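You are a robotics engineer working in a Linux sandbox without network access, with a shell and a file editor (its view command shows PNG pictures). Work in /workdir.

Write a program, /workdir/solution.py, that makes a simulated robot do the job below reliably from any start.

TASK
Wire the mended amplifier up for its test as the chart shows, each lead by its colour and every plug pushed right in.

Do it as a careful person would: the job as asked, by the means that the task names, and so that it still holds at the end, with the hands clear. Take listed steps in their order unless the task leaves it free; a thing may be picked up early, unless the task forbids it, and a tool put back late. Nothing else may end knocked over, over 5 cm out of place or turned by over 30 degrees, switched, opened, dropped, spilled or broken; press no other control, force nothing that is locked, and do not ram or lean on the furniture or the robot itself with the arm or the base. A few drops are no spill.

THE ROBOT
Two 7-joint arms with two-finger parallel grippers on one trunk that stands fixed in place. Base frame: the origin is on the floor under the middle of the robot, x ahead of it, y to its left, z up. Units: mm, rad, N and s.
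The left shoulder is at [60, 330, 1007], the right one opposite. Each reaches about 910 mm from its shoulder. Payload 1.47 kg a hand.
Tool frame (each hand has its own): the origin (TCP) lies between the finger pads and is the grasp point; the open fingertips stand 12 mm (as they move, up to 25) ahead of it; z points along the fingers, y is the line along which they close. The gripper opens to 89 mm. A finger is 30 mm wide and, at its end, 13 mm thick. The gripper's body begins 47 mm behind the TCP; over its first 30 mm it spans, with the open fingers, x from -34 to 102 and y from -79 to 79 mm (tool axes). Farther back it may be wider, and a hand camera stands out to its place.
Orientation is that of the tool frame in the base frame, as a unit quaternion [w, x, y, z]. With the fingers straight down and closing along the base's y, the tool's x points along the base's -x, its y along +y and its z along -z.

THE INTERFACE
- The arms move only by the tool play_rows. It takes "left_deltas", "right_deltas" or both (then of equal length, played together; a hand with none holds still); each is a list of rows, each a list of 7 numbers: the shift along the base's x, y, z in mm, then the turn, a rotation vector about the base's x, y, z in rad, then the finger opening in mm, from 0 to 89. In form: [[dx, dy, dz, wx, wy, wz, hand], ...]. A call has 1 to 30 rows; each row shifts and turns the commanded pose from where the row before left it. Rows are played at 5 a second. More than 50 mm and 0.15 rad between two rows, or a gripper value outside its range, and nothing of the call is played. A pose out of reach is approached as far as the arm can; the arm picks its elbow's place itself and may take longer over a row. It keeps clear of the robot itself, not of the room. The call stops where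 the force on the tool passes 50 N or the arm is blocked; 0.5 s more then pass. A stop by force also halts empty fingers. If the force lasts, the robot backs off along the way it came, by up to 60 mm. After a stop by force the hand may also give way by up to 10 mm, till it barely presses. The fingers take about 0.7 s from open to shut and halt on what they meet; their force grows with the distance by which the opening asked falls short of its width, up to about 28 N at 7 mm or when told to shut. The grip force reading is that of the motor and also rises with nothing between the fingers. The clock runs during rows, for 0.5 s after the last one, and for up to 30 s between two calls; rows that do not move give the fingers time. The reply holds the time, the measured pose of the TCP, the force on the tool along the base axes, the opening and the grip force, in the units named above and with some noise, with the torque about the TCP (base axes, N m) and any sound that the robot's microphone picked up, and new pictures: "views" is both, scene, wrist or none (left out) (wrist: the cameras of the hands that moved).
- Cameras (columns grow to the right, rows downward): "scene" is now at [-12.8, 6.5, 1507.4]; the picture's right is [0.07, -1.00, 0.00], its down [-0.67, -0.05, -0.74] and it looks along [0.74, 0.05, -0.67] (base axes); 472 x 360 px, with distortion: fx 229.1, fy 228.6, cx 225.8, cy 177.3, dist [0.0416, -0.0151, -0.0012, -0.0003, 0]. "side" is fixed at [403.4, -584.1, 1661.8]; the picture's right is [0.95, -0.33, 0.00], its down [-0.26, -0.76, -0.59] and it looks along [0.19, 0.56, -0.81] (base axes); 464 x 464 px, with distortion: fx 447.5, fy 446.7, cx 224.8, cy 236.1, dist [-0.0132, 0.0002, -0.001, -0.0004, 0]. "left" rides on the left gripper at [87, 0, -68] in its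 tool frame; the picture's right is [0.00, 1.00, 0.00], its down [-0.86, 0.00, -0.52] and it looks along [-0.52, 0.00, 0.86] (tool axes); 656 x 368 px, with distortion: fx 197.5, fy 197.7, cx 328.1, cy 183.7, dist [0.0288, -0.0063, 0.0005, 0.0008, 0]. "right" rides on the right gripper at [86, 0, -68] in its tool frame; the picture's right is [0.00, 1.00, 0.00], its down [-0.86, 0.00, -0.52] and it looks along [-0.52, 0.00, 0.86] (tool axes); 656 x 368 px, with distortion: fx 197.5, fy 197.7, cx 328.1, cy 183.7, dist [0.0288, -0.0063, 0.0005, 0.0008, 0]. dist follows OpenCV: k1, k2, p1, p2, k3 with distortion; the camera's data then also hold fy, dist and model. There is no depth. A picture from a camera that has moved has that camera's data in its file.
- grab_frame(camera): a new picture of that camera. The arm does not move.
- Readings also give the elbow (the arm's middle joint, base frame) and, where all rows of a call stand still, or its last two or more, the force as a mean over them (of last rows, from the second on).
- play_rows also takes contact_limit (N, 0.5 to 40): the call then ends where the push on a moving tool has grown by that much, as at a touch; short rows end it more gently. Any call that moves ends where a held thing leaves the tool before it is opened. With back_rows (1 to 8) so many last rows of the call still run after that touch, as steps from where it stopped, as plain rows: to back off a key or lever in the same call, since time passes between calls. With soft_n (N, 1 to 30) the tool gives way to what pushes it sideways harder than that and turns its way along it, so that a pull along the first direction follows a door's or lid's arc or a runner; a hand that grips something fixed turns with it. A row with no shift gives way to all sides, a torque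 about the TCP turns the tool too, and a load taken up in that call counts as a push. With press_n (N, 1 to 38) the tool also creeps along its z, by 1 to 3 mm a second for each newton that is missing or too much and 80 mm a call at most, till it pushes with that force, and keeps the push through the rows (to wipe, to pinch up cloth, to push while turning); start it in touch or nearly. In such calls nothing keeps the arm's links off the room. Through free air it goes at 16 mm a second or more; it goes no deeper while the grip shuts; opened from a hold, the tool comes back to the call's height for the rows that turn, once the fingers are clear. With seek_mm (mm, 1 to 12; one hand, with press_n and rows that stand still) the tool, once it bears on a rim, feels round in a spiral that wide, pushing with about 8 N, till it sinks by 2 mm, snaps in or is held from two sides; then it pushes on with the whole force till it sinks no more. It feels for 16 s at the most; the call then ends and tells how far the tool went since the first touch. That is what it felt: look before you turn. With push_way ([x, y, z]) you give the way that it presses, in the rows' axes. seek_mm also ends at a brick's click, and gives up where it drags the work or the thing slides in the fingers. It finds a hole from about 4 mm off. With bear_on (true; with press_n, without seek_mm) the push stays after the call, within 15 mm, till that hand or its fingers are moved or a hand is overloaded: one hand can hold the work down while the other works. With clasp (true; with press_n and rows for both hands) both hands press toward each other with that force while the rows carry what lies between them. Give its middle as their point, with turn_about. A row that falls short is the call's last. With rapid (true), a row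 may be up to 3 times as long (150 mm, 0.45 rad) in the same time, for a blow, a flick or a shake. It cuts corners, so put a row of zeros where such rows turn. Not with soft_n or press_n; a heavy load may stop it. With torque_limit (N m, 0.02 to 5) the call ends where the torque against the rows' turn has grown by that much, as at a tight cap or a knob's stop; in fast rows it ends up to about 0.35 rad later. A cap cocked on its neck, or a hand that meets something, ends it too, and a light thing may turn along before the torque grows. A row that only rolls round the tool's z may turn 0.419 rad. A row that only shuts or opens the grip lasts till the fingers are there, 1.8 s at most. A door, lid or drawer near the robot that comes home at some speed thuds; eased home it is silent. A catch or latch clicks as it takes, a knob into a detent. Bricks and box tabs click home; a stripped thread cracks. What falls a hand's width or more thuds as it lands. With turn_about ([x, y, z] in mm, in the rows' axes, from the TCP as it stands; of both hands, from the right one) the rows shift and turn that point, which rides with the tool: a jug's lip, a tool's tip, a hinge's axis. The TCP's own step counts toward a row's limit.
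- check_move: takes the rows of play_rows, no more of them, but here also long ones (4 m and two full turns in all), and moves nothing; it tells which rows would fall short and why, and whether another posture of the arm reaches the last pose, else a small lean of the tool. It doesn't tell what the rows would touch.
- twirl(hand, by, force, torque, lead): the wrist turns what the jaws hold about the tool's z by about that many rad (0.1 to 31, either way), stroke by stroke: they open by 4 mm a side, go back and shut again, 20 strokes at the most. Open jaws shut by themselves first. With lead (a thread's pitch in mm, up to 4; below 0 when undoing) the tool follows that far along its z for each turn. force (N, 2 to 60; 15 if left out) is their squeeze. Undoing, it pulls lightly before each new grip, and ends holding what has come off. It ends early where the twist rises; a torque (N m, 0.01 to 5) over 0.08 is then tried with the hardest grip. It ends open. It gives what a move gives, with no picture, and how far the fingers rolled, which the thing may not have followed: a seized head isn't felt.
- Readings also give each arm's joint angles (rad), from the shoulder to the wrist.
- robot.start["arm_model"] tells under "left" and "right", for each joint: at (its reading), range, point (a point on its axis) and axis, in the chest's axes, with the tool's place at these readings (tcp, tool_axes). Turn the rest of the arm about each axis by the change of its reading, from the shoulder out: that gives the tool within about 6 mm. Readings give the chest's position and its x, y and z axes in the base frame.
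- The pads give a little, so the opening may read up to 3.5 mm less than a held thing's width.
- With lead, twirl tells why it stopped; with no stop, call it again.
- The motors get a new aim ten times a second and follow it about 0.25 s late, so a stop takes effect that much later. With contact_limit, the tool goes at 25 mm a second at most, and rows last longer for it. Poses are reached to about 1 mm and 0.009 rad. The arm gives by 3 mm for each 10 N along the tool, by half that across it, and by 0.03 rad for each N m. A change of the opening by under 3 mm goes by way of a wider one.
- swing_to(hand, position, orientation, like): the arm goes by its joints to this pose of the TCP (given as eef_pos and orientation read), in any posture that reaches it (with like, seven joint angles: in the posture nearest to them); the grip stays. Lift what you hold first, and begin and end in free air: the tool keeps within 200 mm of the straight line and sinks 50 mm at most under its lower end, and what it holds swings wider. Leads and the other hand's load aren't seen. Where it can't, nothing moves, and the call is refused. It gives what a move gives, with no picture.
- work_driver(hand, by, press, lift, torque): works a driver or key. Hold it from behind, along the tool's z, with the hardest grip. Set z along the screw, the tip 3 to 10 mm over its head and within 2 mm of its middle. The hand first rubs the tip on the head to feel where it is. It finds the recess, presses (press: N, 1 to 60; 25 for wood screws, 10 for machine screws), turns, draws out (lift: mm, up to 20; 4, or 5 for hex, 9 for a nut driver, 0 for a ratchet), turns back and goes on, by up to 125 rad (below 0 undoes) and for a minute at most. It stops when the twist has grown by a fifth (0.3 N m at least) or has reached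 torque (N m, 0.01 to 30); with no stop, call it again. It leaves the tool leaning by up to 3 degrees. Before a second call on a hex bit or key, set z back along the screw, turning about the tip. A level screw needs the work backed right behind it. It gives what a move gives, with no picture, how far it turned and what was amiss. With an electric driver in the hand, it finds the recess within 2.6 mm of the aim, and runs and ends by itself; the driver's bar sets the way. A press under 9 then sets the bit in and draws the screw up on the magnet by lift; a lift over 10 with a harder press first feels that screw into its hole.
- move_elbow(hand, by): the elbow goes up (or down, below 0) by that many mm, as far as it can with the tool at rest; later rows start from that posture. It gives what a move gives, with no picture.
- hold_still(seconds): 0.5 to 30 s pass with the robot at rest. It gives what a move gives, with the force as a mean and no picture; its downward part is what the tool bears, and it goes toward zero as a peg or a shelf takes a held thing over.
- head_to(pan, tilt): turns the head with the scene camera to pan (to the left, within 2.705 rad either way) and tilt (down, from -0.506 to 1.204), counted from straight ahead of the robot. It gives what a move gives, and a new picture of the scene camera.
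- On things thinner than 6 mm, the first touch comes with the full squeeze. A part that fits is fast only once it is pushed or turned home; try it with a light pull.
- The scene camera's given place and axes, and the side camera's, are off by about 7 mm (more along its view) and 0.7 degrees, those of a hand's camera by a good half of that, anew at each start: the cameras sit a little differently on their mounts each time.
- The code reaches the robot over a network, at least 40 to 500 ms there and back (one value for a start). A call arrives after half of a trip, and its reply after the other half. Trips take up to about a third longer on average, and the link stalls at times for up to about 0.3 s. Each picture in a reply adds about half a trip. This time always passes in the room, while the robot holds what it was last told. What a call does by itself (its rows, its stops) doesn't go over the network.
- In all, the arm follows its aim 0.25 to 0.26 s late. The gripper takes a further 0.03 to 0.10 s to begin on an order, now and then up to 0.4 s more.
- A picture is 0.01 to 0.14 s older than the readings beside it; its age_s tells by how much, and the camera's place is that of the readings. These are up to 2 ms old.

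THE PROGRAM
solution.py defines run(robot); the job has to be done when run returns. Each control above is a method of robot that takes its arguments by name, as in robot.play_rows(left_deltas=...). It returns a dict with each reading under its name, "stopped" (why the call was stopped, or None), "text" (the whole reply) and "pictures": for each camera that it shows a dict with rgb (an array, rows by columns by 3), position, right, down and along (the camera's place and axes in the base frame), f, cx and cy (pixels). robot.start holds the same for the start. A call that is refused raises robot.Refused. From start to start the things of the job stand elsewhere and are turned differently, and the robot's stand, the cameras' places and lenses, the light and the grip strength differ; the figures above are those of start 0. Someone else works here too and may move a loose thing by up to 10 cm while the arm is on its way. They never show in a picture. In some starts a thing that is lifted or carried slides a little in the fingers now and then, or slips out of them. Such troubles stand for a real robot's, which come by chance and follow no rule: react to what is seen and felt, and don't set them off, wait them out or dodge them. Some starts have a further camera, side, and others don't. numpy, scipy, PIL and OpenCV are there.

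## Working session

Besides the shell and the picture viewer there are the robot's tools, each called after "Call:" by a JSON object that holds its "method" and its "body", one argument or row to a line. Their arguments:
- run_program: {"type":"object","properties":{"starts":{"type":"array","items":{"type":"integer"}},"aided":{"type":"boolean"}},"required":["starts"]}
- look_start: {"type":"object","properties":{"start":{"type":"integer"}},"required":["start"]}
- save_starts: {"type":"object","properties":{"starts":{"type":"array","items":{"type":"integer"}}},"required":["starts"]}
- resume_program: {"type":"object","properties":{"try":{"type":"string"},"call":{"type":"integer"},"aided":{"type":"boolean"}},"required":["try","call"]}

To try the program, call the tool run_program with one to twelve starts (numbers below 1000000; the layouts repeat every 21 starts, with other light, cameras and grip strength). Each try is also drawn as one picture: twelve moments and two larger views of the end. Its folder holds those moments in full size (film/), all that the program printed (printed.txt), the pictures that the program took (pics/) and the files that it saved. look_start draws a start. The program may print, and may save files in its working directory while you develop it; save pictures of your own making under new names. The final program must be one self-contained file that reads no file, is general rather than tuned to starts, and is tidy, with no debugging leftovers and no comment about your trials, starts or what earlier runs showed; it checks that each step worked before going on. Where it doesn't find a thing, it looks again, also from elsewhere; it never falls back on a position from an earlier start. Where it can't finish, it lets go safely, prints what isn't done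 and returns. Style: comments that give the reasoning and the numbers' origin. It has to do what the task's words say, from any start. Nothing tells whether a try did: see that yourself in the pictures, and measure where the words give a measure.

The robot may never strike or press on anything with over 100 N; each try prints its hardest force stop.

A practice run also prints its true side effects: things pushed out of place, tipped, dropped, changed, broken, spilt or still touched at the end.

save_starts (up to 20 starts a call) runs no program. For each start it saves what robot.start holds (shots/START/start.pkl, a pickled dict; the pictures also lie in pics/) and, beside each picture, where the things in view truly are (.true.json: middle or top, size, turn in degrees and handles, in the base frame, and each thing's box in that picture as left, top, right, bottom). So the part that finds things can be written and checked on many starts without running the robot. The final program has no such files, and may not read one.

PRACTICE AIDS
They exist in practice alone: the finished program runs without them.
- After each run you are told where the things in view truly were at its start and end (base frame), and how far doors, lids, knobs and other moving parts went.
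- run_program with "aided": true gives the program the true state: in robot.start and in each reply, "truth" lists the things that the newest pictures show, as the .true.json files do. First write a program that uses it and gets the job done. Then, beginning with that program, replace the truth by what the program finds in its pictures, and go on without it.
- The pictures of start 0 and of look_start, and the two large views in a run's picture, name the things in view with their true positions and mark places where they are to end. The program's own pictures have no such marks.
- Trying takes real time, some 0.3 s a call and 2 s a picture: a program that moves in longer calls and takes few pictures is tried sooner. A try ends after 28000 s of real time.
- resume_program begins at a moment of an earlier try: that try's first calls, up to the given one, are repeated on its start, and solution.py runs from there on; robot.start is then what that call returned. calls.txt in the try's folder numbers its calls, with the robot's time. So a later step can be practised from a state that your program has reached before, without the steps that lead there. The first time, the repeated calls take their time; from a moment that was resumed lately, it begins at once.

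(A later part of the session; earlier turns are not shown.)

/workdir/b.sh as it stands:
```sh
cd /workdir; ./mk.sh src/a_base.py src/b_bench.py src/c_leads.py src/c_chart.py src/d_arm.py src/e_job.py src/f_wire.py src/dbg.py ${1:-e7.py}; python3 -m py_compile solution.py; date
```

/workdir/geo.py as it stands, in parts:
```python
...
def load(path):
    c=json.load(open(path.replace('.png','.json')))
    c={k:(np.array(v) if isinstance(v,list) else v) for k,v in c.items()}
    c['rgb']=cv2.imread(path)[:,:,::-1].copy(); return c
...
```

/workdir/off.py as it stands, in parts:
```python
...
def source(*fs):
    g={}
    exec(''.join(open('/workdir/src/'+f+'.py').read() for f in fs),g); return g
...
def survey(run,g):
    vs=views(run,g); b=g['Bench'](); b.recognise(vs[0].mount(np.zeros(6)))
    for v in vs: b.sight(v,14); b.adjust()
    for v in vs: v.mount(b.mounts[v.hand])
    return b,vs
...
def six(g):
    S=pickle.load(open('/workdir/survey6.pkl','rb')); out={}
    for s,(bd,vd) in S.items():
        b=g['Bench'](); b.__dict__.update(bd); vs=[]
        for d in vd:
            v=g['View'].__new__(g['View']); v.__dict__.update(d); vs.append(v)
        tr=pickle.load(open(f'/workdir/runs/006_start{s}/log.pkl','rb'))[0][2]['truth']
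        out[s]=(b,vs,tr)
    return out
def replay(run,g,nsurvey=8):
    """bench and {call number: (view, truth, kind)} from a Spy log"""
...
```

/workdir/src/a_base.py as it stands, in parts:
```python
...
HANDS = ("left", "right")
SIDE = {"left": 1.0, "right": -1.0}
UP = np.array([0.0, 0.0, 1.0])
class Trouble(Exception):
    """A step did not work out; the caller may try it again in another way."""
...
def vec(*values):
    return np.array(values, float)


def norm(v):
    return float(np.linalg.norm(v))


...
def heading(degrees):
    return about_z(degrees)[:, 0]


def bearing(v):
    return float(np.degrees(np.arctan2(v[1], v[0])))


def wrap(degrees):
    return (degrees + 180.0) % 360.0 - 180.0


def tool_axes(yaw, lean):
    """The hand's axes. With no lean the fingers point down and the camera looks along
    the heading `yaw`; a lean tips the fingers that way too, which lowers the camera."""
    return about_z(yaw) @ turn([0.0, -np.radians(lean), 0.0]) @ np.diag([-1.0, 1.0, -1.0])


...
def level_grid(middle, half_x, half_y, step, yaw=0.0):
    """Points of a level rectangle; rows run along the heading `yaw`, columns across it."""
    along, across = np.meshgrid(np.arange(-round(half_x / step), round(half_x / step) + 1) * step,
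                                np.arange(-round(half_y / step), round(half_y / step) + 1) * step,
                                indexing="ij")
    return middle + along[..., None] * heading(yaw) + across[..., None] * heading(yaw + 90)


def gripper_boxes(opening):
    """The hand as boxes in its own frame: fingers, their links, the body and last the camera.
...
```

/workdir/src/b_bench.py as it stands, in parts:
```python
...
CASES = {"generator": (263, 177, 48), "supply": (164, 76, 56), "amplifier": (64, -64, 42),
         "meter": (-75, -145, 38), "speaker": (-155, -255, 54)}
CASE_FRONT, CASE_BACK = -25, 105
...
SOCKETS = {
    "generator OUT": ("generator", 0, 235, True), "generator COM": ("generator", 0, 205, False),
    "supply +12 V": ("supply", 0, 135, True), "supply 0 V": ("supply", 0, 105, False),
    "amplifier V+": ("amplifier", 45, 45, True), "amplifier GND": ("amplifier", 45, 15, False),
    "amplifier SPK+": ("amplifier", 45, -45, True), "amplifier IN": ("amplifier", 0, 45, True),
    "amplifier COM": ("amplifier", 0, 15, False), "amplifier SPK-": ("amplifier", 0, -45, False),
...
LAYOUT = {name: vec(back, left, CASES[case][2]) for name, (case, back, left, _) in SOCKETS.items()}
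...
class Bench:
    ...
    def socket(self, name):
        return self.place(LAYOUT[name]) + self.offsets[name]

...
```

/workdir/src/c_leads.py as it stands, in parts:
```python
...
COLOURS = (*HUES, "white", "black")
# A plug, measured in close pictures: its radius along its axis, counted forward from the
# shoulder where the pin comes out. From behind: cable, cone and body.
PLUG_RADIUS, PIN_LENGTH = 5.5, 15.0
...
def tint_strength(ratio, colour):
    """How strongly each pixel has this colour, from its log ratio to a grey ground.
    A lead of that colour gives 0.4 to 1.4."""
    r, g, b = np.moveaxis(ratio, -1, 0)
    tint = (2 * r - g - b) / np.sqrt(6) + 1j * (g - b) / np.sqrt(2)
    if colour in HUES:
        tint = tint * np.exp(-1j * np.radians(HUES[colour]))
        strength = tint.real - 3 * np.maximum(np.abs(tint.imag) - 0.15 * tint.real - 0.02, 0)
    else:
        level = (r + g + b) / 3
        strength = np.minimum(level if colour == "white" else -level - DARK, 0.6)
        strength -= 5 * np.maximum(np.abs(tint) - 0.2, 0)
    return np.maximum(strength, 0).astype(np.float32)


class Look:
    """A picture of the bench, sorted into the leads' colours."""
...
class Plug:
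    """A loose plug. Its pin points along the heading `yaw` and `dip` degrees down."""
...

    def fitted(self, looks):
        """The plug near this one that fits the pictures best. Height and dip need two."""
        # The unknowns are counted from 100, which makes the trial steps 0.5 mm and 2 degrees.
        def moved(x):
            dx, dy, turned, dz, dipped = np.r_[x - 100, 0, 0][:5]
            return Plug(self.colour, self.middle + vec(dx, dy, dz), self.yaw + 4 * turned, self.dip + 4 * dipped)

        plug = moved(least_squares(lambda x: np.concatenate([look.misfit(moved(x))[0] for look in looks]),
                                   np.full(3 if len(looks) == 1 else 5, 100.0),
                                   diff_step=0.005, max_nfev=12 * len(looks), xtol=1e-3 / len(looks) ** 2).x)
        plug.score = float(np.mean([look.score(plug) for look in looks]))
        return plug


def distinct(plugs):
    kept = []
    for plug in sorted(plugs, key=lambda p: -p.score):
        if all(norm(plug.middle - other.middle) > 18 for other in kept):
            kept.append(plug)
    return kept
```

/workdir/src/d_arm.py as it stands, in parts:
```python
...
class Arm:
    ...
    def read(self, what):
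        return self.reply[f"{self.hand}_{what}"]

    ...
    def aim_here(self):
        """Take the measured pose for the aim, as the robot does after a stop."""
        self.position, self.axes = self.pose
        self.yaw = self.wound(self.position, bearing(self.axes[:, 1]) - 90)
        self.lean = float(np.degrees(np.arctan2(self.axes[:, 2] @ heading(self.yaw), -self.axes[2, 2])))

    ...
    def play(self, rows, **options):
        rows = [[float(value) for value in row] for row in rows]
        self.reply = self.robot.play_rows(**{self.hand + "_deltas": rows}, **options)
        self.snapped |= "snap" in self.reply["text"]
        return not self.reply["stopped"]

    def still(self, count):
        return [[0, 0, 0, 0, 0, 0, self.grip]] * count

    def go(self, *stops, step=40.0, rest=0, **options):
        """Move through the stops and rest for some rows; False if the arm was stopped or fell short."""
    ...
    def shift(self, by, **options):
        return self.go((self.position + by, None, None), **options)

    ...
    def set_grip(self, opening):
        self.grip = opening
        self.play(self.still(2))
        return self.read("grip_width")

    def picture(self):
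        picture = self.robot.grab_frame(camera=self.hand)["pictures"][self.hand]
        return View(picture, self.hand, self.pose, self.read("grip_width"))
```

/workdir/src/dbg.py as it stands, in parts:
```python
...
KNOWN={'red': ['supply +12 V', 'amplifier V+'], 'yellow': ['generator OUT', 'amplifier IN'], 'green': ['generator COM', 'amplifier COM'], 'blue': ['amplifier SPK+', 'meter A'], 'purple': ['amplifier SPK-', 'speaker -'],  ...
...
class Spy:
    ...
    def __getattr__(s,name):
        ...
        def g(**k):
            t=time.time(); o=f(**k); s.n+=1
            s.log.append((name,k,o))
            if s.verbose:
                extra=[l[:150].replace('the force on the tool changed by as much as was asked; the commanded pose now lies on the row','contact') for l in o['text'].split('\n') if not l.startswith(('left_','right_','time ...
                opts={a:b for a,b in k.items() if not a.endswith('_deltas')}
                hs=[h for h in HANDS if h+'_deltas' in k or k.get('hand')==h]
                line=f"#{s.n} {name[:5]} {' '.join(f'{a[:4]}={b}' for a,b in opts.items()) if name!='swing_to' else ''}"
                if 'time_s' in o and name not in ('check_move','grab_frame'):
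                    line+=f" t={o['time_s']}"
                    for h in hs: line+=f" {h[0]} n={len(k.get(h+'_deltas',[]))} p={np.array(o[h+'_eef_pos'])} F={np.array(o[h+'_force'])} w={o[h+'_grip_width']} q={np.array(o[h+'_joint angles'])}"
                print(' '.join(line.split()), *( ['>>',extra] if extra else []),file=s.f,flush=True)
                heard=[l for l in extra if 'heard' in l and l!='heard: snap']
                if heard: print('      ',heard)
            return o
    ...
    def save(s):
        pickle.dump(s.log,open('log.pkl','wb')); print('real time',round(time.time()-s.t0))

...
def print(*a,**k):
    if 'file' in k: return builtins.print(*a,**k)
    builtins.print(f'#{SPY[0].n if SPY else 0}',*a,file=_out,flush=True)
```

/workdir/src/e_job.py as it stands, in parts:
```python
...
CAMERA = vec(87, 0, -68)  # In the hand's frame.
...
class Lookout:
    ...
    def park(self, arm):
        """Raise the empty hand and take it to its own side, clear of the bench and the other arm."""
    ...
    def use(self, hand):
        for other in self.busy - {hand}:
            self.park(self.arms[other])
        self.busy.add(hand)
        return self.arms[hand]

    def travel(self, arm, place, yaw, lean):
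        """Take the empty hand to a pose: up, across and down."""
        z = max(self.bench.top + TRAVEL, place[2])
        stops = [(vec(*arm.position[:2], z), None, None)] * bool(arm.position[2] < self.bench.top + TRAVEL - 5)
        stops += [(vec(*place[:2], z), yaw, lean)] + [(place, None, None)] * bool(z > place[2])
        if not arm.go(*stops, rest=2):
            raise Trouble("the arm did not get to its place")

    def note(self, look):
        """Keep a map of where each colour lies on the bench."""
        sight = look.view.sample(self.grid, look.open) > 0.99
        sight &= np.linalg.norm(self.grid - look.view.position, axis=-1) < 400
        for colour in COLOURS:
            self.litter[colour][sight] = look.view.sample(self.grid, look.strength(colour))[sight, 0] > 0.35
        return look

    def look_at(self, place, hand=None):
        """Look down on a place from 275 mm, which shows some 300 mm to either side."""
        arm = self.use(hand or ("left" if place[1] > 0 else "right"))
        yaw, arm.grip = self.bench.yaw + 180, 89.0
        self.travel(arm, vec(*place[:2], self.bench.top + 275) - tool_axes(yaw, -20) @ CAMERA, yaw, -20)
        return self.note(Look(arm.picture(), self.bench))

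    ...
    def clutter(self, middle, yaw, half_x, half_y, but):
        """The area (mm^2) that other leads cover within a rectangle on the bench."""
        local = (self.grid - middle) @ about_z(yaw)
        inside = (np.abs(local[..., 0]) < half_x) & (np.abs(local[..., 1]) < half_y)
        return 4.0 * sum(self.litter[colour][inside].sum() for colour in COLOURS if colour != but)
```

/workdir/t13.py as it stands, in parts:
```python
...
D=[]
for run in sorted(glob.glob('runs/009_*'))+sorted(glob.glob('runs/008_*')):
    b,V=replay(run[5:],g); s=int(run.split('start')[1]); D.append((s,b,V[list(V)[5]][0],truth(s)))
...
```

```bash
cd /workdir && sed -i 's/-level - DARK, 0.6)/-level - 0.3, 0.6)/; /^DARK = /d' src/c_leads.py && cat > src/f_wire.py <<'EOF'


# ---------------------------------------------------------------- the wiring

# A plug is taken across its body and stood up by tipping the hand. The fingers lean 8 degrees
# toward the pin, so that the hand later slopes down to the socket and clears the cases.
GRIP_ANGLE = 8.0
FINGER_TIP = 25.0  # Ahead of the TCP when the fingers are nearly shut.
GRIP_BACK = 20.0  # The pads' middle behind the shoulder: their edge stays 5 mm off the case.
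NARROW = 22.0  # Opening round a lying plug: 5 mm to spare on either side.
SLIM = 18.0  # Opening at a socket: the fingers then pass between neighbours 30 mm away.
HANG = 400.0  # A lead hangs 370 mm down from the hand.
STRIP = -105.0  # The middle of the free strip between the cases and the bench's front edge.


class Hold:
    """How a plug lies in the fingers: its shoulder in the hand's frame, and the angle by which
    its pin points out of the plane of the fingertips."""

    def __init__(self, shoulder, angle):
        self.shoulder, self.angle = shoulder, angle
        self.pin_tip = shoulder + PIN_LENGTH * vec(-np.cos(np.radians(angle)), 0, np.sin(np.radians(angle)))

    @classmethod
    def squarely(cls, angle, depth):
        """The usual hold, with the fingertips `depth` mm past the plug's axis."""
        rise = np.radians(angle)
        return cls(vec(-GRIP_BACK * np.cos(rise), 0, FINGER_TIP - depth + GRIP_BACK * np.sin(rise)), angle)


class Job(Lookout):
    def __init__(self, robot):
        super().__init__(robot)
        self.filled, self.failures = {}, []

    # ---- where the hand has to be

    def grip_place(self, plug, yaw, lean):
        """The TCP's place for taking a lying plug, with the fingertips down on the bench."""
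        fingers = tool_axes(yaw, lean)[:, 2]
        middle = plug.shoulder - GRIP_BACK * plug.axis
        depth = (middle[2] - self.bench.top - 15 * abs(np.sin(np.radians(lean)))) / -fingers[2]
        return middle + (min(depth, 11.0) - FINGER_TIP) * fingers

    def socket_pose(self, hold, name):
        """Place, yaw and lean of the hand when the plug that it holds is home in a socket."""
        yaw, lean = self.bench.yaw + 180, hold.angle - 90
        return self.bench.socket(name) - tool_axes(yaw, lean) @ hold.shoulder, yaw, lean

    def room(self, place, yaw, lean):
        """The gap between the hand and the nearest case or standing plug."""
        hand = np.concatenate([np.stack(np.meshgrid(*np.linspace(low, high, 5).T), -1).reshape(-1, 3)
                               for low, high in gripper_boxes(NARROW)])
        local = self.bench.local(place + hand @ tool_axes(yaw, lean).T)
        boxes = [((CASE_FRONT, right, -10), (CASE_BACK, left, height)) for left, right, height in CASES.values()]
        boxes += [(LAYOUT[name] - (6, 6, 0), LAYOUT[name] + (6, 6, 40)) for name in self.filled]
        return min(np.linalg.norm(np.maximum(np.maximum(np.array(low) - local, local - high), 0), axis=-1).min()
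                   for low, high in boxes)

    def socket_cost(self, arm, name):
        """How awkward a socket is for an arm; it grows as the arm has to cross the robot's middle."""
        across = -SIDE[arm.hand] * self.bench.socket(name)[1]
        spare = arm.spare(*self.socket_pose(Hold.squarely(GRIP_ANGLE, 3), name))
        return np.inf if spare < 20 or across > 230 else across / 3 + max(0, across - 130)

    def pick_cost(self, arm, plug, yaw, lean):
        """How awkward it is to take a plug this way, by reach, room and what lies round it."""
        place = self.grip_place(plug, yaw, lean)
        spare, room = arm.spare(place, yaw, lean), self.room(place, yaw, lean)
        if spare < 6 or room < 2:
            return np.inf
        failures = sum(colour == plug.colour and norm(where - plug.middle) < 20 for colour, where in self.failures)
        return (self.clutter(plug.middle, plug.yaw, 25, 26, plug.colour) + max(0, 50 - spare) + 3 * max(0, 15 - room)
                + 300 * max(0, 0.9 - plug.score) + 200 * failures)

    # ---- taking a plug up

    def find(self, colour):
        """The loose plugs of a lead: it is sought where it was last seen, then along the bench."""
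        last = self.last_seen[colour]
        stations = [self.bench.place((back, left, 0)) for back, left in
                    ((-90, 0), (-90, 200), (-90, -200), (0, 420), (0, -420))]
        doubtful = []
        for place in [last] + sorted(stations, key=lambda station: norm(station - last)):
            plugs = self.look_at(place).plugs(colour, 0.65)
            print(colour, "look", self.bench.local(place)[:2], plugs)
            if plugs and plugs[0].score > 0.8:
                self.last_seen[colour] = plugs[0].middle
                return [plug for plug in plugs if plug.score > 0.75]
            doubtful += plugs
        return distinct(doubtful)

    def measure(self, arm, plug, yaw):
        """Measure a plug from close by. Two pictures from either side of it give its height
        and dip too, for a springy cable often props up its end."""
        arm.grip, looks = NARROW, []
        for aside in (45, -45):
            camera = vec(*plug.middle[:2], self.bench.top + 185) - 45 * heading(yaw) + aside * heading(yaw + 90)
            poses = [(camera - tool_axes(yaw, lean) @ CAMERA, yaw, lean) for lean in (0, -12, 12, -24, 24)]
            pose = max(poses, key=lambda pose: min(arm.spare(*pose), 25))
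            if not looks:
                self.travel(arm, *pose)
            elif not arm.go(pose, rest=2):
                raise Trouble("the arm did not get to its place")
            looks.append(Look(arm.picture(), self.bench))
        guesses = [Plug(plug.colour, plug.middle + UP * lift, plug.yaw, dip) for lift, dip in ((0, 0), (4, 14), (9, 28))]
        seen = max((guess.fitted(looks) for guess in guesses), key=lambda fit: fit.score)
        print("   measured", seen, "low", round(seen.lowest() - self.bench.top, 1))
        if seen.score < 0.6 or norm(seen.middle - plug.middle) > 20:
            raise Trouble("the plug is not where it was seen")
        gap = seen.lowest() - self.bench.top
        return Plug(seen.colour, seen.middle - UP * gap, seen.yaw, seen.dip) if gap < 2 else seen

    def take(self, arm, plug, yaw, lean):
        """Grip a lying plug and tell how it sits in the fingers."""
        place = self.grip_place(plug, yaw, lean)
        if not arm.go((place + 45 * UP, yaw, lean), (place + 7 * UP, None, None), step=20, rest=1):
            raise Trouble("the hand did not get down to the plug")
        arm.shift(place - 1.5 * UP - arm.pose[0], step=1.5, contact_limit=3)
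        short = arm.pose[0][2] - place[2]
        # Fingers that stop short stand on another lead, or on the plug itself.
        middle = plug.shoulder - GRIP_BACK * plug.axis
        past = (arm.pose[0] - middle) @ arm.pose[1][:, 2] + FINGER_TIP
        width = arm.set_grip(0.0) if past > 1.5 else NARROW
        position, axes = arm.pose
        shoulder = axes.T @ (plug.shoulder - position) * (1, 0, 1)
        pin = axes.T @ plug.axis
        hold = Hold(shoulder, np.degrees(np.arctan2(pin[2], -pin[0])))
        print(f"   take: short {short:.1f} past {past:.1f} width {width} shoulder {shoulder} angle {hold.angle:.1f}")
        if not 9.5 < width < 13.2:
            self.let_go(arm)
            raise Trouble("the fingers did not close on one plug")
        return hold

    def let_go(self, arm):
        arm.set_grip(NARROW)
        arm.shift(70 * UP, step=20)

    def carry(self, arm, *stops, step=25.0, rest=0):
        if not arm.go(*stops, step=step, rest=rest) or arm.read("grip_width") < 9:
            print("   carry:", arm.reply["stopped"], arm.read("grip_width"))
            raise Trouble("the plug was not carried to its place")

    def put_down(self, arm, hold, colour):
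        """Lay the held plug on a bare part of the bench, where either arm can take it well."""
        bench = self.bench
        tether = [bench.socket(name) for name in self.filled if self.filled[name] == colour]
        anchor = tether[0] if tether else arm.position
        flipped = abs(hold.angle) > 90
        lean = wrap(180 - hold.angle) if flipped else hold.angle
        options = []
        for back, left in itertools.product((-115, -90, -40, 10), range(-480, 481, 30)):
            middle = bench.place((back, left, PLUG_RADIUS))
            plug = Plug(colour, middle, bearing(middle - anchor))
            plug.score, yaw = 1.0, plug.yaw + 180 * flipped
            if 90 < norm(middle - anchor) < 230:
                options.append((self.pick_cost(arm, plug, plug.yaw, GRIP_ANGLE) + self.pick_cost(arm, plug, yaw, lean)
                                + norm(middle - arm.position) / 5, plug, yaw))
        cost, plug, yaw = min(options, key=lambda option: option[0], default=(np.inf, None, None))
        print("   put down", cost, plug)
        if cost < np.inf:
            place = self.grip_place(plug, yaw, lean)
            z = max(arm.position[2], bench.top + (130 if tether or arm.lean < -45 else 90))
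            arm.go((vec(*arm.position[:2], z), None, None), (vec(*place[:2], z), yaw, lean),
                   (place + 15 * UP, None, None), step=25)
            self.last_seen[colour] = plug.middle
        arm.go((vec(*arm.position[:2], bench.top + 20), None, None), step=4, contact_limit=3)
        self.let_go(arm)

    # ---- carrying a plug to its socket

    def trail_spot(self, arm, colour, first, second):
        """Where in the strip the lead's free plug is to come down: bare, and to one side of the
        first socket, so that it ends up lying along the strip with its cable behind it."""
        bench, options = self.bench, []
        for back, aside in itertools.product((-135, -125, -115), (*range(-210, -100, 20), *range(110, 220, 20))):
            spot = vec(back, LAYOUT[first][1] + aside, 0)
            if arm.spare(bench.place(spot + (-45, 0, HANG)), bench.yaw + 180, -40) > 15:
                wrong_side = aside * (LAYOUT[second][1] - LAYOUT[first][1]) < 0
                options.append((self.clutter(bench.place(spot + (25, -np.sign(aside) * 20, 0)), bench.yaw, 45, 65, colour)
                                + abs(back + 125) + abs(abs(aside) - 190) + 60 * wrong_side, spot))
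        return min(options, key=lambda option: option[0], default=(np.inf, None))

    def trail(self, arm, colour, first, second):
        """Lift the whole lead clear of the others, and lay its free end down on the way in."""
        bench = self.bench
        spot = self.trail_spot(arm, colour, first, second)[1]
        side, here = np.sign(spot[1] - LAYOUT[first][1]), bench.local(arm.position)
        print("   trail at", spot)
        above = spot + (-45, 0, 0)  # The cable leaves the plug toward the back and hangs down behind it.
        self.carry(arm, (arm.position + 30 * UP, None, None),
                   (bench.place((here[0] - 30 * (here[0] > -50), here[1], 135)), None, None),
                   (bench.place((min(here[0], -60), here[1], 260)), bench.yaw + 180, -15),
                   (bench.place((STRIP, here[1], HANG)), None, -40),
                   (bench.place((STRIP, spot[1] + np.clip(here[1] - spot[1], -80, 80), HANG)), None, None),
                   (bench.place(above + HANG * UP), None, None), rest=3)
        self.last_seen[colour] = bench.place(spot + (35, -side * 35, 0))
        self.carry(arm, (bench.place(above + (0, 0, HANG - 50)), None, None),
                   (bench.place(above + (0, -side * 90, 240)), None, None),
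                   (bench.place((above[0] + 20, LAYOUT[first][1], 165)), None, -45))

    def throw_back(self, arm, first, second):
        """Bring a lead's second plug over, so that the slack falls behind the sockets."""
        bench, here, goal = self.bench, self.bench.local(arm.position), LAYOUT[second]
        tie = LAYOUT[first] + 40 * UP
        middle = (tie + goal) / 2
        print("   throw back from", here)
        self.carry(arm, (bench.place((here[0] + 10, here[1] + 0.2 * (tie[1] - here[1]), 110)), None, None),
                   (bench.place((-60, middle[1], 230)), bench.yaw + 180, -15),
                   (bench.place((tie[0] - 10, middle[1], tie[2] + 205)), None, -40),
                   (bench.place((70, goal[1], 190)), None, -35),
                   (bench.place((60, goal[1], 150)), None, -45))

    # ---- at the socket

    def enter(self, arm, hold, name):
        """Put the pin into a socket; if it meets the rim, feel round for the hole."""
        seat, yaw, lean = self.socket_pose(hold, name)
        self.carry(arm, (seat + 60 * UP, yaw, lean), rest=1)
        self.carry(arm, (seat + 23 * UP, None, None), step=15, rest=2)
        position, axes = arm.pose
        off = self.bench.socket(name) - position - axes @ hold.pin_tip
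        arm.shift(vec(off[0], off[1], -18), step=1.5, contact_limit=5)
        print(f"   entry: off {off[:2]} left {arm.pose[0][2] - seat[2]:.1f} F {np.array(arm.read('force'))}")
        if arm.pose[0][2] - seat[2] > 11.5:
            arm.play(arm.still(2), press_n=16, seek_mm=6, push_way=[0, 0, -1])
            arm.aim_here()
            print("   seek:", arm.pose[0] - seat, arm.snapped, arm.reply["stopped"][:70])

    def push(self, arm, hold, name):
        """Push the plug down with up to 22 N; returns how far it still stands proud."""
        seat = self.socket_pose(hold, name)[0]
        arm.go((vec(*arm.position[:2], seat[2] - 10), None, None), step=2, contact_limit=22)
        proud = arm.pose[0][2] - seat[2]
        print(f"   push: {arm.pose[0] - seat} snap {arm.snapped} F {np.array(arm.read('force'))} w {arm.read('grip_width')}")
        arm.go((vec(*arm.position[:2], arm.pose[0][2] + 0.5), None, None), rest=1)
        return proud

    def take_standing(self, arm, name, proud):
        """Take a fresh, square hold of a plug that stands in a socket."""
        hold = Hold.squarely(12.0, 7.0)
        seat, yaw, lean = self.socket_pose(hold, name)
        arm.set_grip(SLIM)
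        arm.go((seat + (proud + 1) * UP, yaw, lean), step=10, rest=2)
        if not 9.5 < arm.set_grip(0.0) < 13.2:
            self.back_away(arm)
            raise Trouble("no plug stands in the socket")
        return hold

    def back_away(self, arm):
        forward = -heading(self.bench.yaw)
        arm.set_grip(SLIM)
        arm.shift(8 * UP + 45 * forward, step=12)
        arm.shift(30 * UP + 110 * forward, step=25)

    def insert(self, arm, hold, name):
        """Plug in what the hand holds. A plug is home when its spring is heard to snap."""
        arm.snapped = False
        for _ in range(2):
            self.enter(arm, hold, name)
            proud = self.push(arm, hold, name)
            if not arm.snapped and proud < 10.5:
                # It jams because it is askew in the fingers. Let go, the socket holds it upright.
                hold = self.hold = self.take_standing(arm, name, max(proud, 2.0))
                self.push(arm, hold, name)
            if arm.snapped:
                return self.back_away(arm)
            self.carry(arm, (arm.position + 25 * UP, None, None), step=5)
        raise Trouble("the plug did not go in")

    def unplug(self, name):
        """Pull a plug out again, to lay its lead out anew."""
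        arm = self.use(min(HANDS, key=lambda hand: self.socket_cost(self.arms[hand], name)))
        seat, yaw, lean = self.socket_pose(Hold.squarely(12.0, 7.0), name)
        forward, arm.grip = -heading(self.bench.yaw), SLIM
        self.travel(arm, seat + 40 * UP + 150 * forward, yaw, lean)
        arm.go((seat + 8 * UP + 45 * forward, None, None), step=20)
        del self.filled[name]
        self.hold = self.take_standing(arm, name, 0.0)
        self.carry(arm, (arm.position + 25 * UP, None, None), step=3)
        return arm

    # ---- the job

    def choose(self, plugs, colour, free):
        """The best way to take one of the plugs, and whether it leads straight to the socket.
        If none does, a plug is taken any way round and only moved to a better place."""
        options = []
        for plug, arm in itertools.product(plugs, self.arms.values()):
            onward = self.socket_cost(arm, free[0])
            if len(free) == 2:
                onward += min(self.trail_spot(arm, colour, *free)[0], 1e9) / 5
            options.append((self.pick_cost(arm, plug, plug.yaw, GRIP_ANGLE) + onward, arm, plug, 0, None))
            options += [(self.pick_cost(arm, plug, plug.yaw + flip, lean) + 400 + abs(lean), arm, plug, flip, lean)
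                        for flip in (0, 180) for lean in (0, -12, 12, -24, 24)]
        return min(options, key=lambda option: option[0], default=(np.inf,) * 5)

    def advance(self, colour, free):
        """One step with a lead: plug one end in, or at least put it where that can be done."""
        cost, arm, plug, flip, lean = self.choose(self.find(colour), colour, free)
        stuck = sum(failed == colour for failed, _ in self.failures) % 4 == 3
        if len(free) == 1 and (cost > 1e6 or stuck):
            plugged = next(name for name in self.chart[colour] if name in self.filled)
            print("   unplug", plugged)
            self.failures.append((colour, np.zeros(3)))
            arm, free, lean = self.unplug(plugged), [plugged, free[0]], None
        elif cost > 1e6:
            raise Trouble("no plug of the lead can be taken")
        else:
            print(f"   {arm.hand} takes {plug} cost {cost:.0f} flip {flip} lean {lean}")
            self.attempt = plug.middle
            plug = self.measure(self.use(arm.hand), plug, plug.yaw + flip)
            self.hold = self.take(arm, plug, plug.yaw + flip, max(GRIP_ANGLE - plug.dip, 0) if lean is None else lean)
        if lean is not None:
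            return self.put_down(arm, self.hold, colour)
        if len(free) == 2:
            self.trail(arm, colour, *free)
        else:
            self.throw_back(arm, next(name for name in self.chart[colour] if name in self.filled), free[0])
        self.insert(arm, self.hold, free[0])
        self.filled[free[0]] = colour

    def wire(self, colour):
        """Plug both ends of a lead in: a rear socket first, else the one nearer the middle."""
        sockets = sorted(self.chart[colour], key=lambda name: (-LAYOUT[name][0], abs(LAYOUT[name][1])))
        for _ in range(10):
            free = [name for name in sockets if name not in self.filled]
            if not free:
                return
            self.attempt = np.zeros(3)
            try:
                self.advance(colour, free)
            except Trouble as trouble:
                print("TROUBLE", trouble)
                self.failures.append((colour, self.attempt))
            for hand in list(self.busy):
                arm = self.arms[hand]
                if arm.grip == 0 and arm.read("grip_width") > 2:
                    self.put_down(arm, self.hold, colour)
                self.park(arm)

    def order(self):
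        """Leads with a rear socket come first, as plugs in front would bar the hand's way to it;
        among equals, those that lie in the strip, which the others need."""
        def rank(colour):
            return (-max(LAYOUT[name][0] for name in self.chart[colour]),
                    abs(self.bench.local(self.last_seen[colour])[1]))
        return sorted(COLOURS, key=rank)
EOF
python3 - <<'EOF'
s=open('/workdir/src/c_leads.py').read()
s=s.replace('''    def fitted(self, looks):''','''    def lowest(self):
        """The height of its lowest point: the pin's tip or either end of the body."""
        return min(self.shoulder[2] + along * self.axis[2] - radius * np.cos(np.radians(self.dip))
                   for along, radius in ((PIN_LENGTH, 2.0), (0.0, PLUG_RADIUS), (-27.0, PLUG_RADIUS)))

    def fitted(self, looks):''')
open('/workdir/src/c_leads.py','w').write(s)
EOF
cat > e7.py <<'EOF'
def run(robot):
    robot=Spy(robot); job=Job(robot)
    try:
        job.survey()
        b=dict(job.bench.__dict__); b['sightings']=[]; pickle.dump(b,open('bench.pkl','wb'))
        for c in job.order():
            job.wire(c)
            job.look_at(job.bench.place((10,0,0)))
        print('MISSING',[n for n in SOCKETS if n not in job.filled])
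    except Exception:
        import traceback; print('CRASH',traceback.format_exc())
    finally:
        robot.save()
EOF
bash b.sh; cat > t14.py <<'EOF'
from off import *
import time
g=source('a_base','b_bench','c_leads','c_chart','d_arm','e_job','f_wire'); globals().update({k:v for k,v in g.items() if not k.startswith('__')})
exec(open('src/dbg.py').read().split('\n')[3])
for run in sorted(glob.glob('runs/009_*'))+sorted(glob.glob('runs/008_*')):
    b,V=replay(run[5:],g); L=pickle.load(open(run+'/log.pkl','rb'))
    class R: start=L[0][2]
    j=Job(R); j.bench=b; j.chart=KNOWN
    j.grid = level_grid(b.place((10, 10, 2)), 176, 584, 2.0, b.yaw); j.litter = {c: np.zeros(j.grid.shape[:2], bool) for c in COLOURS}
    looks=[j.note(Look(V[k][0],b)) for i,k in enumerate(list(V)[:8]) if i%4!=3]
    out=[]; t=time.time()
    for c in ('red','blue','black','yellow','purple','green','white'):
        ps=distinct(p for l in (looks[1],looks[2],looks[4],looks[5]) for p in l.plugs(c,0.8))
        free=sorted(KNOWN[c], key=lambda name: (-LAYOUT[name][0], abs(LAYOUT[name][1])))
        cost,arm,p,flip,lean=j.choose(ps,c,free)
        out.append(f"{c[:3]} {arm.hand[0]} {cost:.0f}"+(f" SHIFT{flip},{lean}" if lean is not None else f" @{j.trail_spot(arm,c,*free)[1][1]:.0f}"))
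        j.litter[c][:]=False
    print(run[9:],'|'.join(out),round(time.time()-t))
EOF
python3 t14.py
```

```text
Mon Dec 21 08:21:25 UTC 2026
start10 red l inf @155|blu l 24 @145|bla r 8 @205|yel l 31 @235|pur r -12 @-235|gre l 4 @205|whi l 50 @65 22
start11 red l 6 @-85|blu l 66 @145|bla r 19 @205|yel l 24 @235|pur r 412 SHIFT0,-12|gre l -0 @205|whi l 50 @65 16
start12 red l inf @-105|blu l 37 @145|bla r 37 @165|yel l 23 @235|pur r 7 @-235|gre l -12 @205|whi l 30 @-275 17
start13 red l 27 @-85|blu l 60 @105|bla r 14 @205|yel l 27 @235|pur r -4 @-235|gre l 473 SHIFT0,-24|whi l 50 @65 15
start14 red l 5 @-85|blu l 50 @145|bla r 8 @205|yel l 37 @235|pur r 411 SHIFT0,0|gre l 13 @205|whi l 50 @65 14
start16 red l -2 @155|blu l 24 @145|bla r 8 @205|yel r 42 @215|pur r -12 @-235|gre l 28 @205|whi l 51 @65 16
start17 red l 3 @-105|blu l 40 @145|bla r 8 @205|yel l 18 @235|pur r -11 @-235|gre l -8 @205|whi l 73 @65 15
start18 red l 20 @-145|blu l 90 @125|bla r 173 @205|yel r 30 @215|pur r 2 @-235|gre l -8 @205|whi l 51 @65 18
start3 red l 451 SHIFT0,-24|blu l 43 @145|bla r 33 @165|yel l -23 @235|pur r 5 @-235|gre l -25 @205|whi l 30 @-275 21
start5 red l 448 SHIFT0,-12|blu l 49 @125|bla r 12 @205|yel l 31 @235|pur r 6 @-235|gre l 420 SHIFT0,-12|whi l 51 @65 16
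start7 red l 18 @-65|blu r 51 @145|bla r 12 @205|yel l 52 @235|pur r -8 @-235|gre l 172 @205|whi l 50 @65 18
start8 red l 8 @155|blu l 462 SHIFT0,-24|bla r 9 @205|yel l 5 @235|pur r 425 SHIFT0,-12|gre l 24 @205|whi l 51 @65 13
start0 red l 11 @-65|blu l 48 @105|bla r 13 @205|yel l -1 @235|pur r -12 @-235|gre l -0 @205|whi l 51 @65 14
start1 red l 10 @-85|blu l 25 @145|bla r 8 @205|yel r 34 @215|pur r -10 @-235|gre l -8 @205|whi l 51 @65 14
start2 red r 460 SHIFT0,24|blu l 85 @145|bla r 8 @205|yel r 38 @215|pur r 30 @-235|gre l -8 @205|whi l 51 @65 14
start9 red l 35 @-85|blu l 38 @145|bla r 8 @205|yel r 50 @215|pur r 416 SHIFT0,-12|gre l -8 @205|whi l 51 @65 13
```

```bash
cd /workdir && sed -i 's/for l in (looks\[1\],looks\[2\],looks\[4\],looks\[5\])/for l in looks/; s/for c in (.red.,.blue.,.black.,.yellow.,.purple.,.green.,.white.)/for c in ("red","blue")/' t14.py && python3 t14.py | cut -c1-60 | paste - -
```

```text
start10 red l -2 @155|blu l 24 @145 5	start11 red l 6 @-85|blu l 66 @145 4
start12 red l -13 @-105|blu l 37 @145 4	start13 red l 18 @-85|blu l 60 @105 5
start14 red l 5 @-85|blu l 50 @145 5	start16 red l -2 @155|blu l 24 @145 4
start17 red l 3 @-105|blu l 40 @145 5	start18 red l -4 @-145|blu l 90 @125 4
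start3 red l 1 @-65|blu l 43 @145 7	start5 red l 2 @-105|blu l 49 @125 5
start7 red l 18 @-65|blu r 51 @145 6	start8 red l -1 @155|blu l 24 @145 5
start0 red l 11 @-65|blu l 48 @105 5	start1 red l 8 @-85|blu l 29 @145 4
start2 red l -2 @-125|blu l 85 @145 5	start9 red l 8 @-85|blu l 38 @145 5
```

```bash
cd /workdir && sed -i 's/lean = wrap(180 - hold.angle) if flipped/lean = wrap(hold.angle + 180) if flipped/' src/f_wire.py && bash b.sh
```

```text
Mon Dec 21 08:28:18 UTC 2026
```

Call:
{"method": "run_program", "body": {
  "starts": [0,2,11,13],
  "aided": true
}}

```text
start 0: the program ran to its end; ended at 1539 s after 716 calls; force stops 0; side effects: none; picture: runs/010_start0/film.png
truly, at the start (base frame, mm): red test lead middle [598.0, -33.0, 745.0]; red plug middle [608.0, 77.0, 748.0], turned -172.0 degrees; red plug middle [557.0, 70.0, 748.0], turned -172.0 degrees; black test lead middle [790.0, -398.0, 745.0]; black plug middle [681.0, -382.0, 748.0], turned -85.0 degrees; black plug middle [685.0, -434.0, 748.0], turned -85.0 degrees; yellow test lead middle [552.0, -221.0, 745.0]; yellow plug middle [599.0, -121.0, 748.0], turned 168.0 degrees; yellow plug middle [548.0, -110.0, 748.0], turned 168.0 degrees; green test lead middle [759.0, 319.0, 745.0]; green plug middle [659.0, 366.0, 748.0], turned -102.0 degrees; green plug middle [648.0, 315.0, 748.0], turned -102.0 degrees; blue test lead middle [602.0, 289.0, 745.0]; blue plug middle [539.0, 201.0, 748.0], turned -26.0 degrees; blue plug middle [586.0, 178.0, 748.0], turned -26.0 degrees; white test lead middle [646.0, 458.0, 745.0]
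truly, at the end (base frame, mm): red test lead middle [748.0, 112.0, 837.0]; red plug middle [670.0, 145.0, 804.0], turned -106.0 degrees; red plug middle [715.0, 55.0, 790.0], turned -90.0 degrees; black test lead middle [708.0, 63.0, 827.0]; black plug middle [670.0, 115.0, 804.0], turned 94.0 degrees; black plug middle [715.0, 25.0, 790.0], turned -90.0 degrees; yellow test lead middle [673.0, 147.0, 813.0]; yellow plug middle [670.0, 245.0, 796.0], turned 91.0 degrees; yellow plug middle [670.0, 55.0, 790.0], turned -90.0 degrees; green test lead middle [698.0, 110.0, 866.0]; green plug middle [670.0, 25.0, 790.0], turned -90.0 degrees; green plug middle [670.0, 215.0, 796.0], turned 172.0 degrees; blue test lead middle [667.0, -37.0, 804.0]; blue plug middle [715.0, -35.0, 791.0], turned -91.0 degrees; blue plug middle [670.0, -85.0, 786.0], turned 103.0 degrees; white test lead middle [720.0, -161.0, 825.0]

start 2: the program ran to its end; ended at 1588 s after 716 calls; force stops 0; side effects: none; picture: runs/010_start2/film.png
truly, at the start (base frame, mm): red test lead middle [552.0, -85.0, 745.0]; red plug middle [602.0, 13.0, 748.0], turned 167.0 degrees; red plug middle [551.0, 25.0, 748.0], turned 167.0 degrees; black test lead middle [749.0, -503.0, 745.0]; black plug middle [675.0, -420.0, 748.0], turned -125.0 degrees; black plug middle [646.0, -463.0, 748.0], turned -125.0 degrees; yellow test lead middle [583.0, -289.0, 745.0]; yellow plug middle [610.0, -182.0, 748.0], turned 179.0 degrees; yellow plug middle [559.0, -182.0, 748.0], turned 179.0 degrees; green test lead middle [757.0, 326.0, 745.0]; green plug middle [649.0, 353.0, 748.0], turned -91.0 degrees; green plug middle [649.0, 301.0, 748.0], turned -91.0 degrees; blue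 test lead middle [584.0, 226.0, 745.0]; blue plug middle [548.0, 122.0, 748.0], turned -6.0 degrees; blue plug middle [599.0, 117.0, 748.0], turned -6.0 degrees; white test lead middle [718.0, 445.0, 745.0]
truly, at the end (base frame, mm): red test lead middle [704.0, 80.0, 825.0]; red plug middle [670.0, 145.0, 804.0], turned 61.0 degrees; red plug middle [715.0, 55.0, 790.0], turned -90.0 degrees; black test lead middle [692.0, 54.0, 815.0]; black plug middle [670.0, 115.0, 804.0], turned -44.0 degrees; black plug middle [715.0, 25.0, 790.0], turned -91.0 degrees; yellow test lead middle [672.0, 135.0, 825.0]; yellow plug middle [670.0, 245.0, 796.0], turned 48.0 degrees; yellow plug middle [670.0, 55.0, 791.0], turned -91.0 degrees; green test lead middle [661.0, 112.0, 813.0]; green plug middle [670.0, 25.0, 791.0], turned -90.0 degrees; green plug middle [554.0, 197.0, 749.0], turned -31.0 degrees; blue test lead middle [694.0, -38.0, 812.0]; blue plug middle [715.0, -35.0, 790.0], turned -90.0 degrees; blue plug middle [670.0, -85.0, 786.0], turned 99.0 degrees; white test lead middle [682.0, -153.0, 833.0]

start 11: the program ran to its end; ended at 886 s after 390 calls; force stops 0; side effects: none; picture: runs/010_start11/film.png
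truly, at the start (base frame, mm): red test lead middle [555.0, -76.0, 745.0]; red plug middle [581.0, 29.0, 748.0], turned 175.0 degrees; red plug middle [530.0, 33.0, 748.0], turned 175.0 degrees; black test lead middle [783.0, -442.0, 745.0]; black plug middle [678.0, -407.0, 748.0], turned -95.0 degrees; black plug middle [674.0, -459.0, 748.0], turned -95.0 degrees; yellow test lead middle [516.0, -249.0, 744.0]; yellow plug middle [582.0, -161.0, 748.0], turned 157.0 degrees; yellow plug middle [534.0, -140.0, 748.0], turned 157.0 degrees; green test lead middle [763.0, 313.0, 745.0]; green plug middle [672.0, 375.0, 748.0], turned -111.0 degrees; green plug middle [654.0, 327.0, 748.0], turned -111.0 degrees; blue test lead middle [610.0, 223.0, 745.0]; blue plug middle [561.0, 126.0, 748.0], turned -16.0 degrees; blue plug middle [611.0, 111.0, 748.0], turned -16.0 degrees; white test lead middle [669.0, 483.0, 745.0]
truly, at the end (base frame, mm): red test lead middle [738.0, 109.0, 824.0]; red plug middle [715.0, 55.0, 790.0], turned -91.0 degrees; red plug middle [670.0, 145.0, 804.0], turned 108.0 degrees; black test lead middle [700.0, 27.0, 832.0]; black plug middle [715.0, 25.0, 790.0], turned -90.0 degrees; black plug middle [670.0, 115.0, 804.0], turned -87.0 degrees; yellow test lead middle [713.0, 147.0, 822.0]; yellow plug middle [670.0, 245.0, 796.0], turned 118.0 degrees; yellow plug middle [670.0, 55.0, 790.0], turned -90.0 degrees; green test lead middle [701.0, 108.0, 862.0]; green plug middle [670.0, 25.0, 790.0], turned -90.0 degrees; green plug middle [670.0, 215.0, 796.0], turned 154.0 degrees; blue test lead middle [702.0, -45.0, 822.0]; blue plug middle [715.0, -35.0, 790.0], turned -90.0 degrees; blue plug middle [670.0, -85.0, 786.0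], turned 101.0 degrees; white test lead middle [670.0, -134.0, 823.0]

start 13: the program ran to its end; ended at 1035 s after 445 calls; force stops 0; side effects: none; picture: runs/010_start13/film.png
truly, at the start (base frame, mm): red test lead middle [594.0, -38.0, 745.0]; red plug middle [580.0, 71.0, 748.0], turned -159.0 degrees; red plug middle [532.0, 53.0, 748.0], turned -159.0 degrees; black test lead middle [779.0, -448.0, 745.0]; black plug middle [677.0, -406.0, 748.0], turned -99.0 degrees; black plug middle [669.0, -457.0, 748.0], turned -99.0 degrees; yellow test lead middle [540.0, -237.0, 745.0]; yellow plug middle [618.0, -160.0, 748.0], turned 148.0 degrees; yellow plug middle [574.0, -132.0, 748.0], turned 148.0 degrees; green test lead middle [858.0, 323.0, 745.0]; green plug middle [760.0, 375.0, 748.0], turned -105.0 degrees; green plug middle [747.0, 325.0, 748.0], turned -105.0 degrees; blue test lead middle [562.0, 281.0, 745.0]; blue plug middle [537.0, 173.0, 748.0], turned 1.0 degrees; blue plug middle [589.0, 174.0, 748.0], turned 1.0 degrees; white test lead middle [773.0, 422.0, 745.0]
truly, at the end (base frame, mm): red test lead middle [746.0, 113.0, 828.0]; red plug middle [670.0, 145.0, 804.0], turned -107.0 degrees; red plug middle [715.0, 55.0, 790.0], turned -89.0 degrees; black test lead middle [732.0, 73.0, 848.0]; black plug middle [715.0, 25.0, 790.0], turned -91.0 degrees; black plug middle [670.0, 115.0, 804.0], turned 134.0 degrees; yellow test lead middle [704.0, 140.0, 854.0]; yellow plug middle [670.0, 245.0, 796.0], turned 86.0 degrees; yellow plug middle [670.0, 55.0, 790.0], turned -91.0 degrees; green test lead middle [858.0, 323.0, 745.0]; green plug middle [760.0, 375.0, 748.0], turned -105.0 degrees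; green plug middle [747.0, 325.0, 748.0], turned -105.0 degrees; blue test lead middle [701.0, -44.0, 815.0]; blue plug middle [715.0, -35.0, 790.0], turned -90.0 degrees; blue plug middle [670.0, -85.0, 786.0], turned 106.0 degrees; white test lead middle [675.0, -133.0, 824.0]
```

```bash
cd /workdir; cat > n.sh <<'EOF'
# condensed notes: only the unusual lines
for r in "$@"; do echo "== $r"; grep -E "TROUBLE|CRASH|MISSING|real time|seek|snap False|unplug|put down|carry:|heard|refused|Error|flip [0-9]+ lean -?[0-9]" runs/$r/notes.txt | sed 's/ \+/ /g' | cut -c1-130; done
EOF
bash n.sh 010_start11 010_start13; sed 's/ \+/ /g' runs/010_start11/notes.txt | grep -E "measured|take:|entry|push" | cut -c1-110 | head -60
```

```text
== 010_start11
#104 seek: [-1.4 0.7 0.5] True stopped in row 2 (right hand): it sank and bears again, or is held fro
#139 left takes (592,128,747.6 y122 d0 s0.82) cost 460 flip 0 lean -24
#146 put down 8.52814970181536 (556,129,747.6 y147 d0 s1.00)
#166 seek: [-1.4 0.3 0. ] True stopped in row 2 (left hand): it sank and bears again, or is held from
#227 right takes (756,-329,747.6 y-173 d0 s0.97) cost 424 flip 0 lean -12
#234 put down 18.724233567782395 (681,-380,747.6 y-145 d0 s1.00)
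#255 seek: [-3.3 1.6 5. ] False stopped in row 2 (right hand): it sank and bears again, or is held fro
#307 left takes (583,213,747.6 y123 d0 s0.97) cost 415 flip 180 lean 0
#314 put down 7.9770347055988555 (556,189,747.6 y125 d0 s1.00)
#358 seek: [-2.1 0.1 2. ] True stopped in row 2 (left hand): it sank and bears again, or is held from
#381 seek: [-4.3 0.6 0.8] True stopped in row 2 (right hand): it sank and bears again, or is held fro
#390 MISSING []
#390 real time 1167
== 010_start13
#105 seek: [ 0.4 -0.9 -1.3] True stopped in row 2 (right hand): it sank and bears again, or is held fro
#234 left takes (582,116,747.6 y112 d0 s0.96) cost 425 flip 0 lean -12
#241 put down 7.717528268159865 (555,100,747.6 y130 d0 s1.00)
#273 left takes (756,323,747.6 y166 d0 s0.97) cost 472 flip 0 lean -24
#281 TROUBLE the fingers did not close on one plug
#285 left takes (769,373,747.6 y166 d0 s0.97) cost 516 flip 0 lean -12
#293 TROUBLE the fingers did not close on one plug
#297 left takes (756,323,747.6 y166 d0 s0.96) cost 669 flip 0 lean -24
#305 TROUBLE the fingers did not close on one plug
#309 left takes (769,373,747.6 y166 d0 s0.97) cost 712 flip 0 lean -12
#317 TROUBLE the fingers did not close on one plug
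#321 left takes (756,323,747.6 y166 d0 s0.96) cost 869 flip 0 lean -24
#329 TROUBLE the fingers did not close on one plug
#333 left takes (769,373,747.6 y166 d0 s0.97) cost 916 flip 0 lean -12
#341 TROUBLE the fingers did not close on one plug
#345 left takes (756,323,747.6 y166 d0 s0.97) cost 1080 flip 0 lean -24
#353 TROUBLE the fingers did not close on one plug
#357 left takes (769,373,747.6 y166 d0 s0.97) cost 1112 flip 0 lean -12
#365 TROUBLE the fingers did not close on one plug
#369 left takes (756,323,747.6 y166 d0 s0.96) cost 1269 flip 0 lean -24
#377 TROUBLE the fingers did not close on one plug
#381 left takes (769,373,747.6 y166 d0 s0.97) cost 1336 flip 0 lean -12
#389 TROUBLE the fingers did not close on one plug
#431 seek: [-4. -0.9 5.1] False stopped in row 2 (right hand): it sank and bears again, or is held fro
#432 push: [-3.8 -0.9 3.9] snap False F [-2.4 0.8 1.4] w 11.7
#445 MISSING ['generator COM', 'amplifier COM']
#445 real time 1230
#27 measured (581,20,747.7 y85 d0 s0.97) low 0.0
#30 take: short 0.3 past 3.1 width 11.6 shoulder [-21.3 -0. 24.8] angle 8.3
#36 entry: off [-1.2 1.8] left 5.1 F [-0.5 -0.8 2.9]
#37 push: [-0.5 -0.1 -1.3] snap True F [-8. 2.5 14.6] w 11.6
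#51 measured (576,-73,748.3 y-127 d1 s0.95) low 0.6
#54 take: short 0.2 past 3.7 width 12.4 shoulder [-19.3 0. 24. ] angle 8.1
#58 entry: off [-1.1 1.2] left 8.1 F [ 2. -0.2 2.7]
#59 push: [0.2 0.4 1. ] snap True F [-6.8 1.4 19. ] w 12.4
#73 measured (565,135,748.2 y-106 d-1 s0.96) low 0.5
#76 take: short 0.3 past 3.2 width 11.7 shoulder [-19. -0. 24.7] angle 8.1
#81 entry: off [ 0.3 -0.5] left 10.5 F [-0.8 0.1 -0.1]
#82 push: [-0.9 -0.1 0.4] snap True F [-10.6 5.6 13.1] w 11.7
#96 measured (565,107,752.8 y139 d16 s0.87) low 0.4
#99 take: short -0.3 past 11.3 width 11.8 shoulder [-20. -0. 19.4] angle 16.7
#103 entry: off [-0.5 -0.1] left 14.8 F [-1. 0.5 0.3]
#105 push: [-1.5 0.7 0.4] snap True F [-9.2 -3.6 15.6] w 11.8
#121 measured (689,-408,747.6 y176 d-0 s0.91) low -0.1
#124 take: short 0.2 past 3.3 width 11.8 shoulder [-19. 0. 24.8] angle 8.2
#130 entry: off [0.1 2.3] left 11.0 F [ 0.6 -0.5 0.6]
#131 push: [-0.4 0.2 1.1] snap True F [-8.5 -5. 14.9] w 11.8
#143 measured (592,128,751.9 y121 d19 s0.87) low -1.7
#146 take: short 0.2 past 7.6 width 11.9 shoulder [-20.2 0. 15.7] angle -5.2
#158 measured (553,129,748.8 y131 d2 s0.80) low 0.6
#161 take: short 0.1 past 4.9 width 12.1 shoulder [-19. 0. 23.2] angle 8.4
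#165 entry: off [-0. 0.4] left 14.4 F [-0.1 -0.3 1.5]
#167 push: [-1.6 0.2 -0.2] snap True F [-5.1 1.1 14.9] w 11.5
#185 measured (531,-147,746.6 y67 d1 s0.97) low -1.3
#188 take: short 1.0 past 3.1 width 11.3 shoulder [-20.8 -0. 24.7] angle 7.8
#194 entry: off [ 1.9 -0.5] left 4.6 F [-0.2 0.3 0.4]
#195 push: [-0.7 -0.2 -2. ] snap True F [-9.3 2.8 14.9] w 11.3
#207 measured (565,233,748.6 y119 d-0 s0.97) low 1.0
#210 take: short 0.1 past 3.3 width 11.9 shoulder [-19.5 0. 24.5] angle 8.1
#214 entry: off [1.3 1.2] left 11.2 F [ 3. -1.8 -0.3]
#215 push: [ 0.4 -0. 0.3] snap True F [-2.1 -1.1 13.9] w 12.7
#231 measured (755,-329,748.8 y-173 d-0 s0.97) low 1.1
#234 take: short 0.3 past 2.2 width 11.5 shoulder [-19.4 0. 18.4] angle -12.5
#246 measured (682,-382,748.7 y-170 d-1 s0.97) low 0.9
#249 take: short 0.1 past 3.1 width 11.7 shoulder [-20.4 0. 24.6] angle 7.8
#254 entry: off [ 1.3 -0.2] left 16.8 F [-0.8 -0.4 1.2]
#256 push: [-2. 1.3 -0.1] snap True F [-7.4 -4.7 17.5] w 11.7
#268 measured (579,-175,751.3 y-114 d10 s0.94) low 1.2
#271 take: short 0.2 past 8.7 width 12.3 shoulder [-19.2 0. 19.8] angle 10.3
#275 entry: off [-0.9 -0.7] left 7.5 F [-0.2 0.7 -0.5]
#276 push: [-0.5 0.3 1.6] snap True F [-4.8 3.4 13.7] w 12.3
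#290 measured (681,372,747.6 y159 d-0 s0.97) low -0.0
#293 take: short 0.1 past 3.4 width 11.6 shoulder [-19.2 0. 24.4] angle 8.2
#298 entry: off [0.5 0.1] left 8.3 F [-0.7 -0.8 -2.3]
#299 push: [-0.9 0.3 -0.3] snap True F [-5.5 0.5 9.8] w 11.6
#311 measured (583,213,747.7 y123 d1 s0.97) low -0.1
#314 take: short 0.2 past 5.6 width 11.5 shoulder [20.3 -0. 19.6] angle 179.0
#326 measured (560,192,748.4 y138 d1 s0.97) low 0.4
#329 take: short 0.3 past 3.9 width 12.5 shoulder [-19.7 -0. 23.5] angle 8.0
#333 entry: off [ 0.6 -2.2] left 8.9 F [ 0.3 1.6 -2.6]
#334 push: [-0.5 0.3 0. ] snap True F [-4.7 2.5 12.6] w 12.5
#348 measured (571,479,748.6 y-162 d-0 s0.86) low 1.0
#351 take: short 0.3 past 2.8 width 11.7 shoulder [-21.4 0. 25.1] angle 8.4
#357 entry: off [ 0.5 -1.1] left 16.6 F [-0.2 0.1 0.6]
#359 push: [-2.5 0.1 1.6] snap True F [-3.1 2.3 15.3] w 11.7
#373 measured (568,36,753.1 y119 d9 s0.95) low 3.2
#376 take: short -0.6 past 11.6 width 11.7 shoulder [-19.6 0. 16.2] angle 8.9
```

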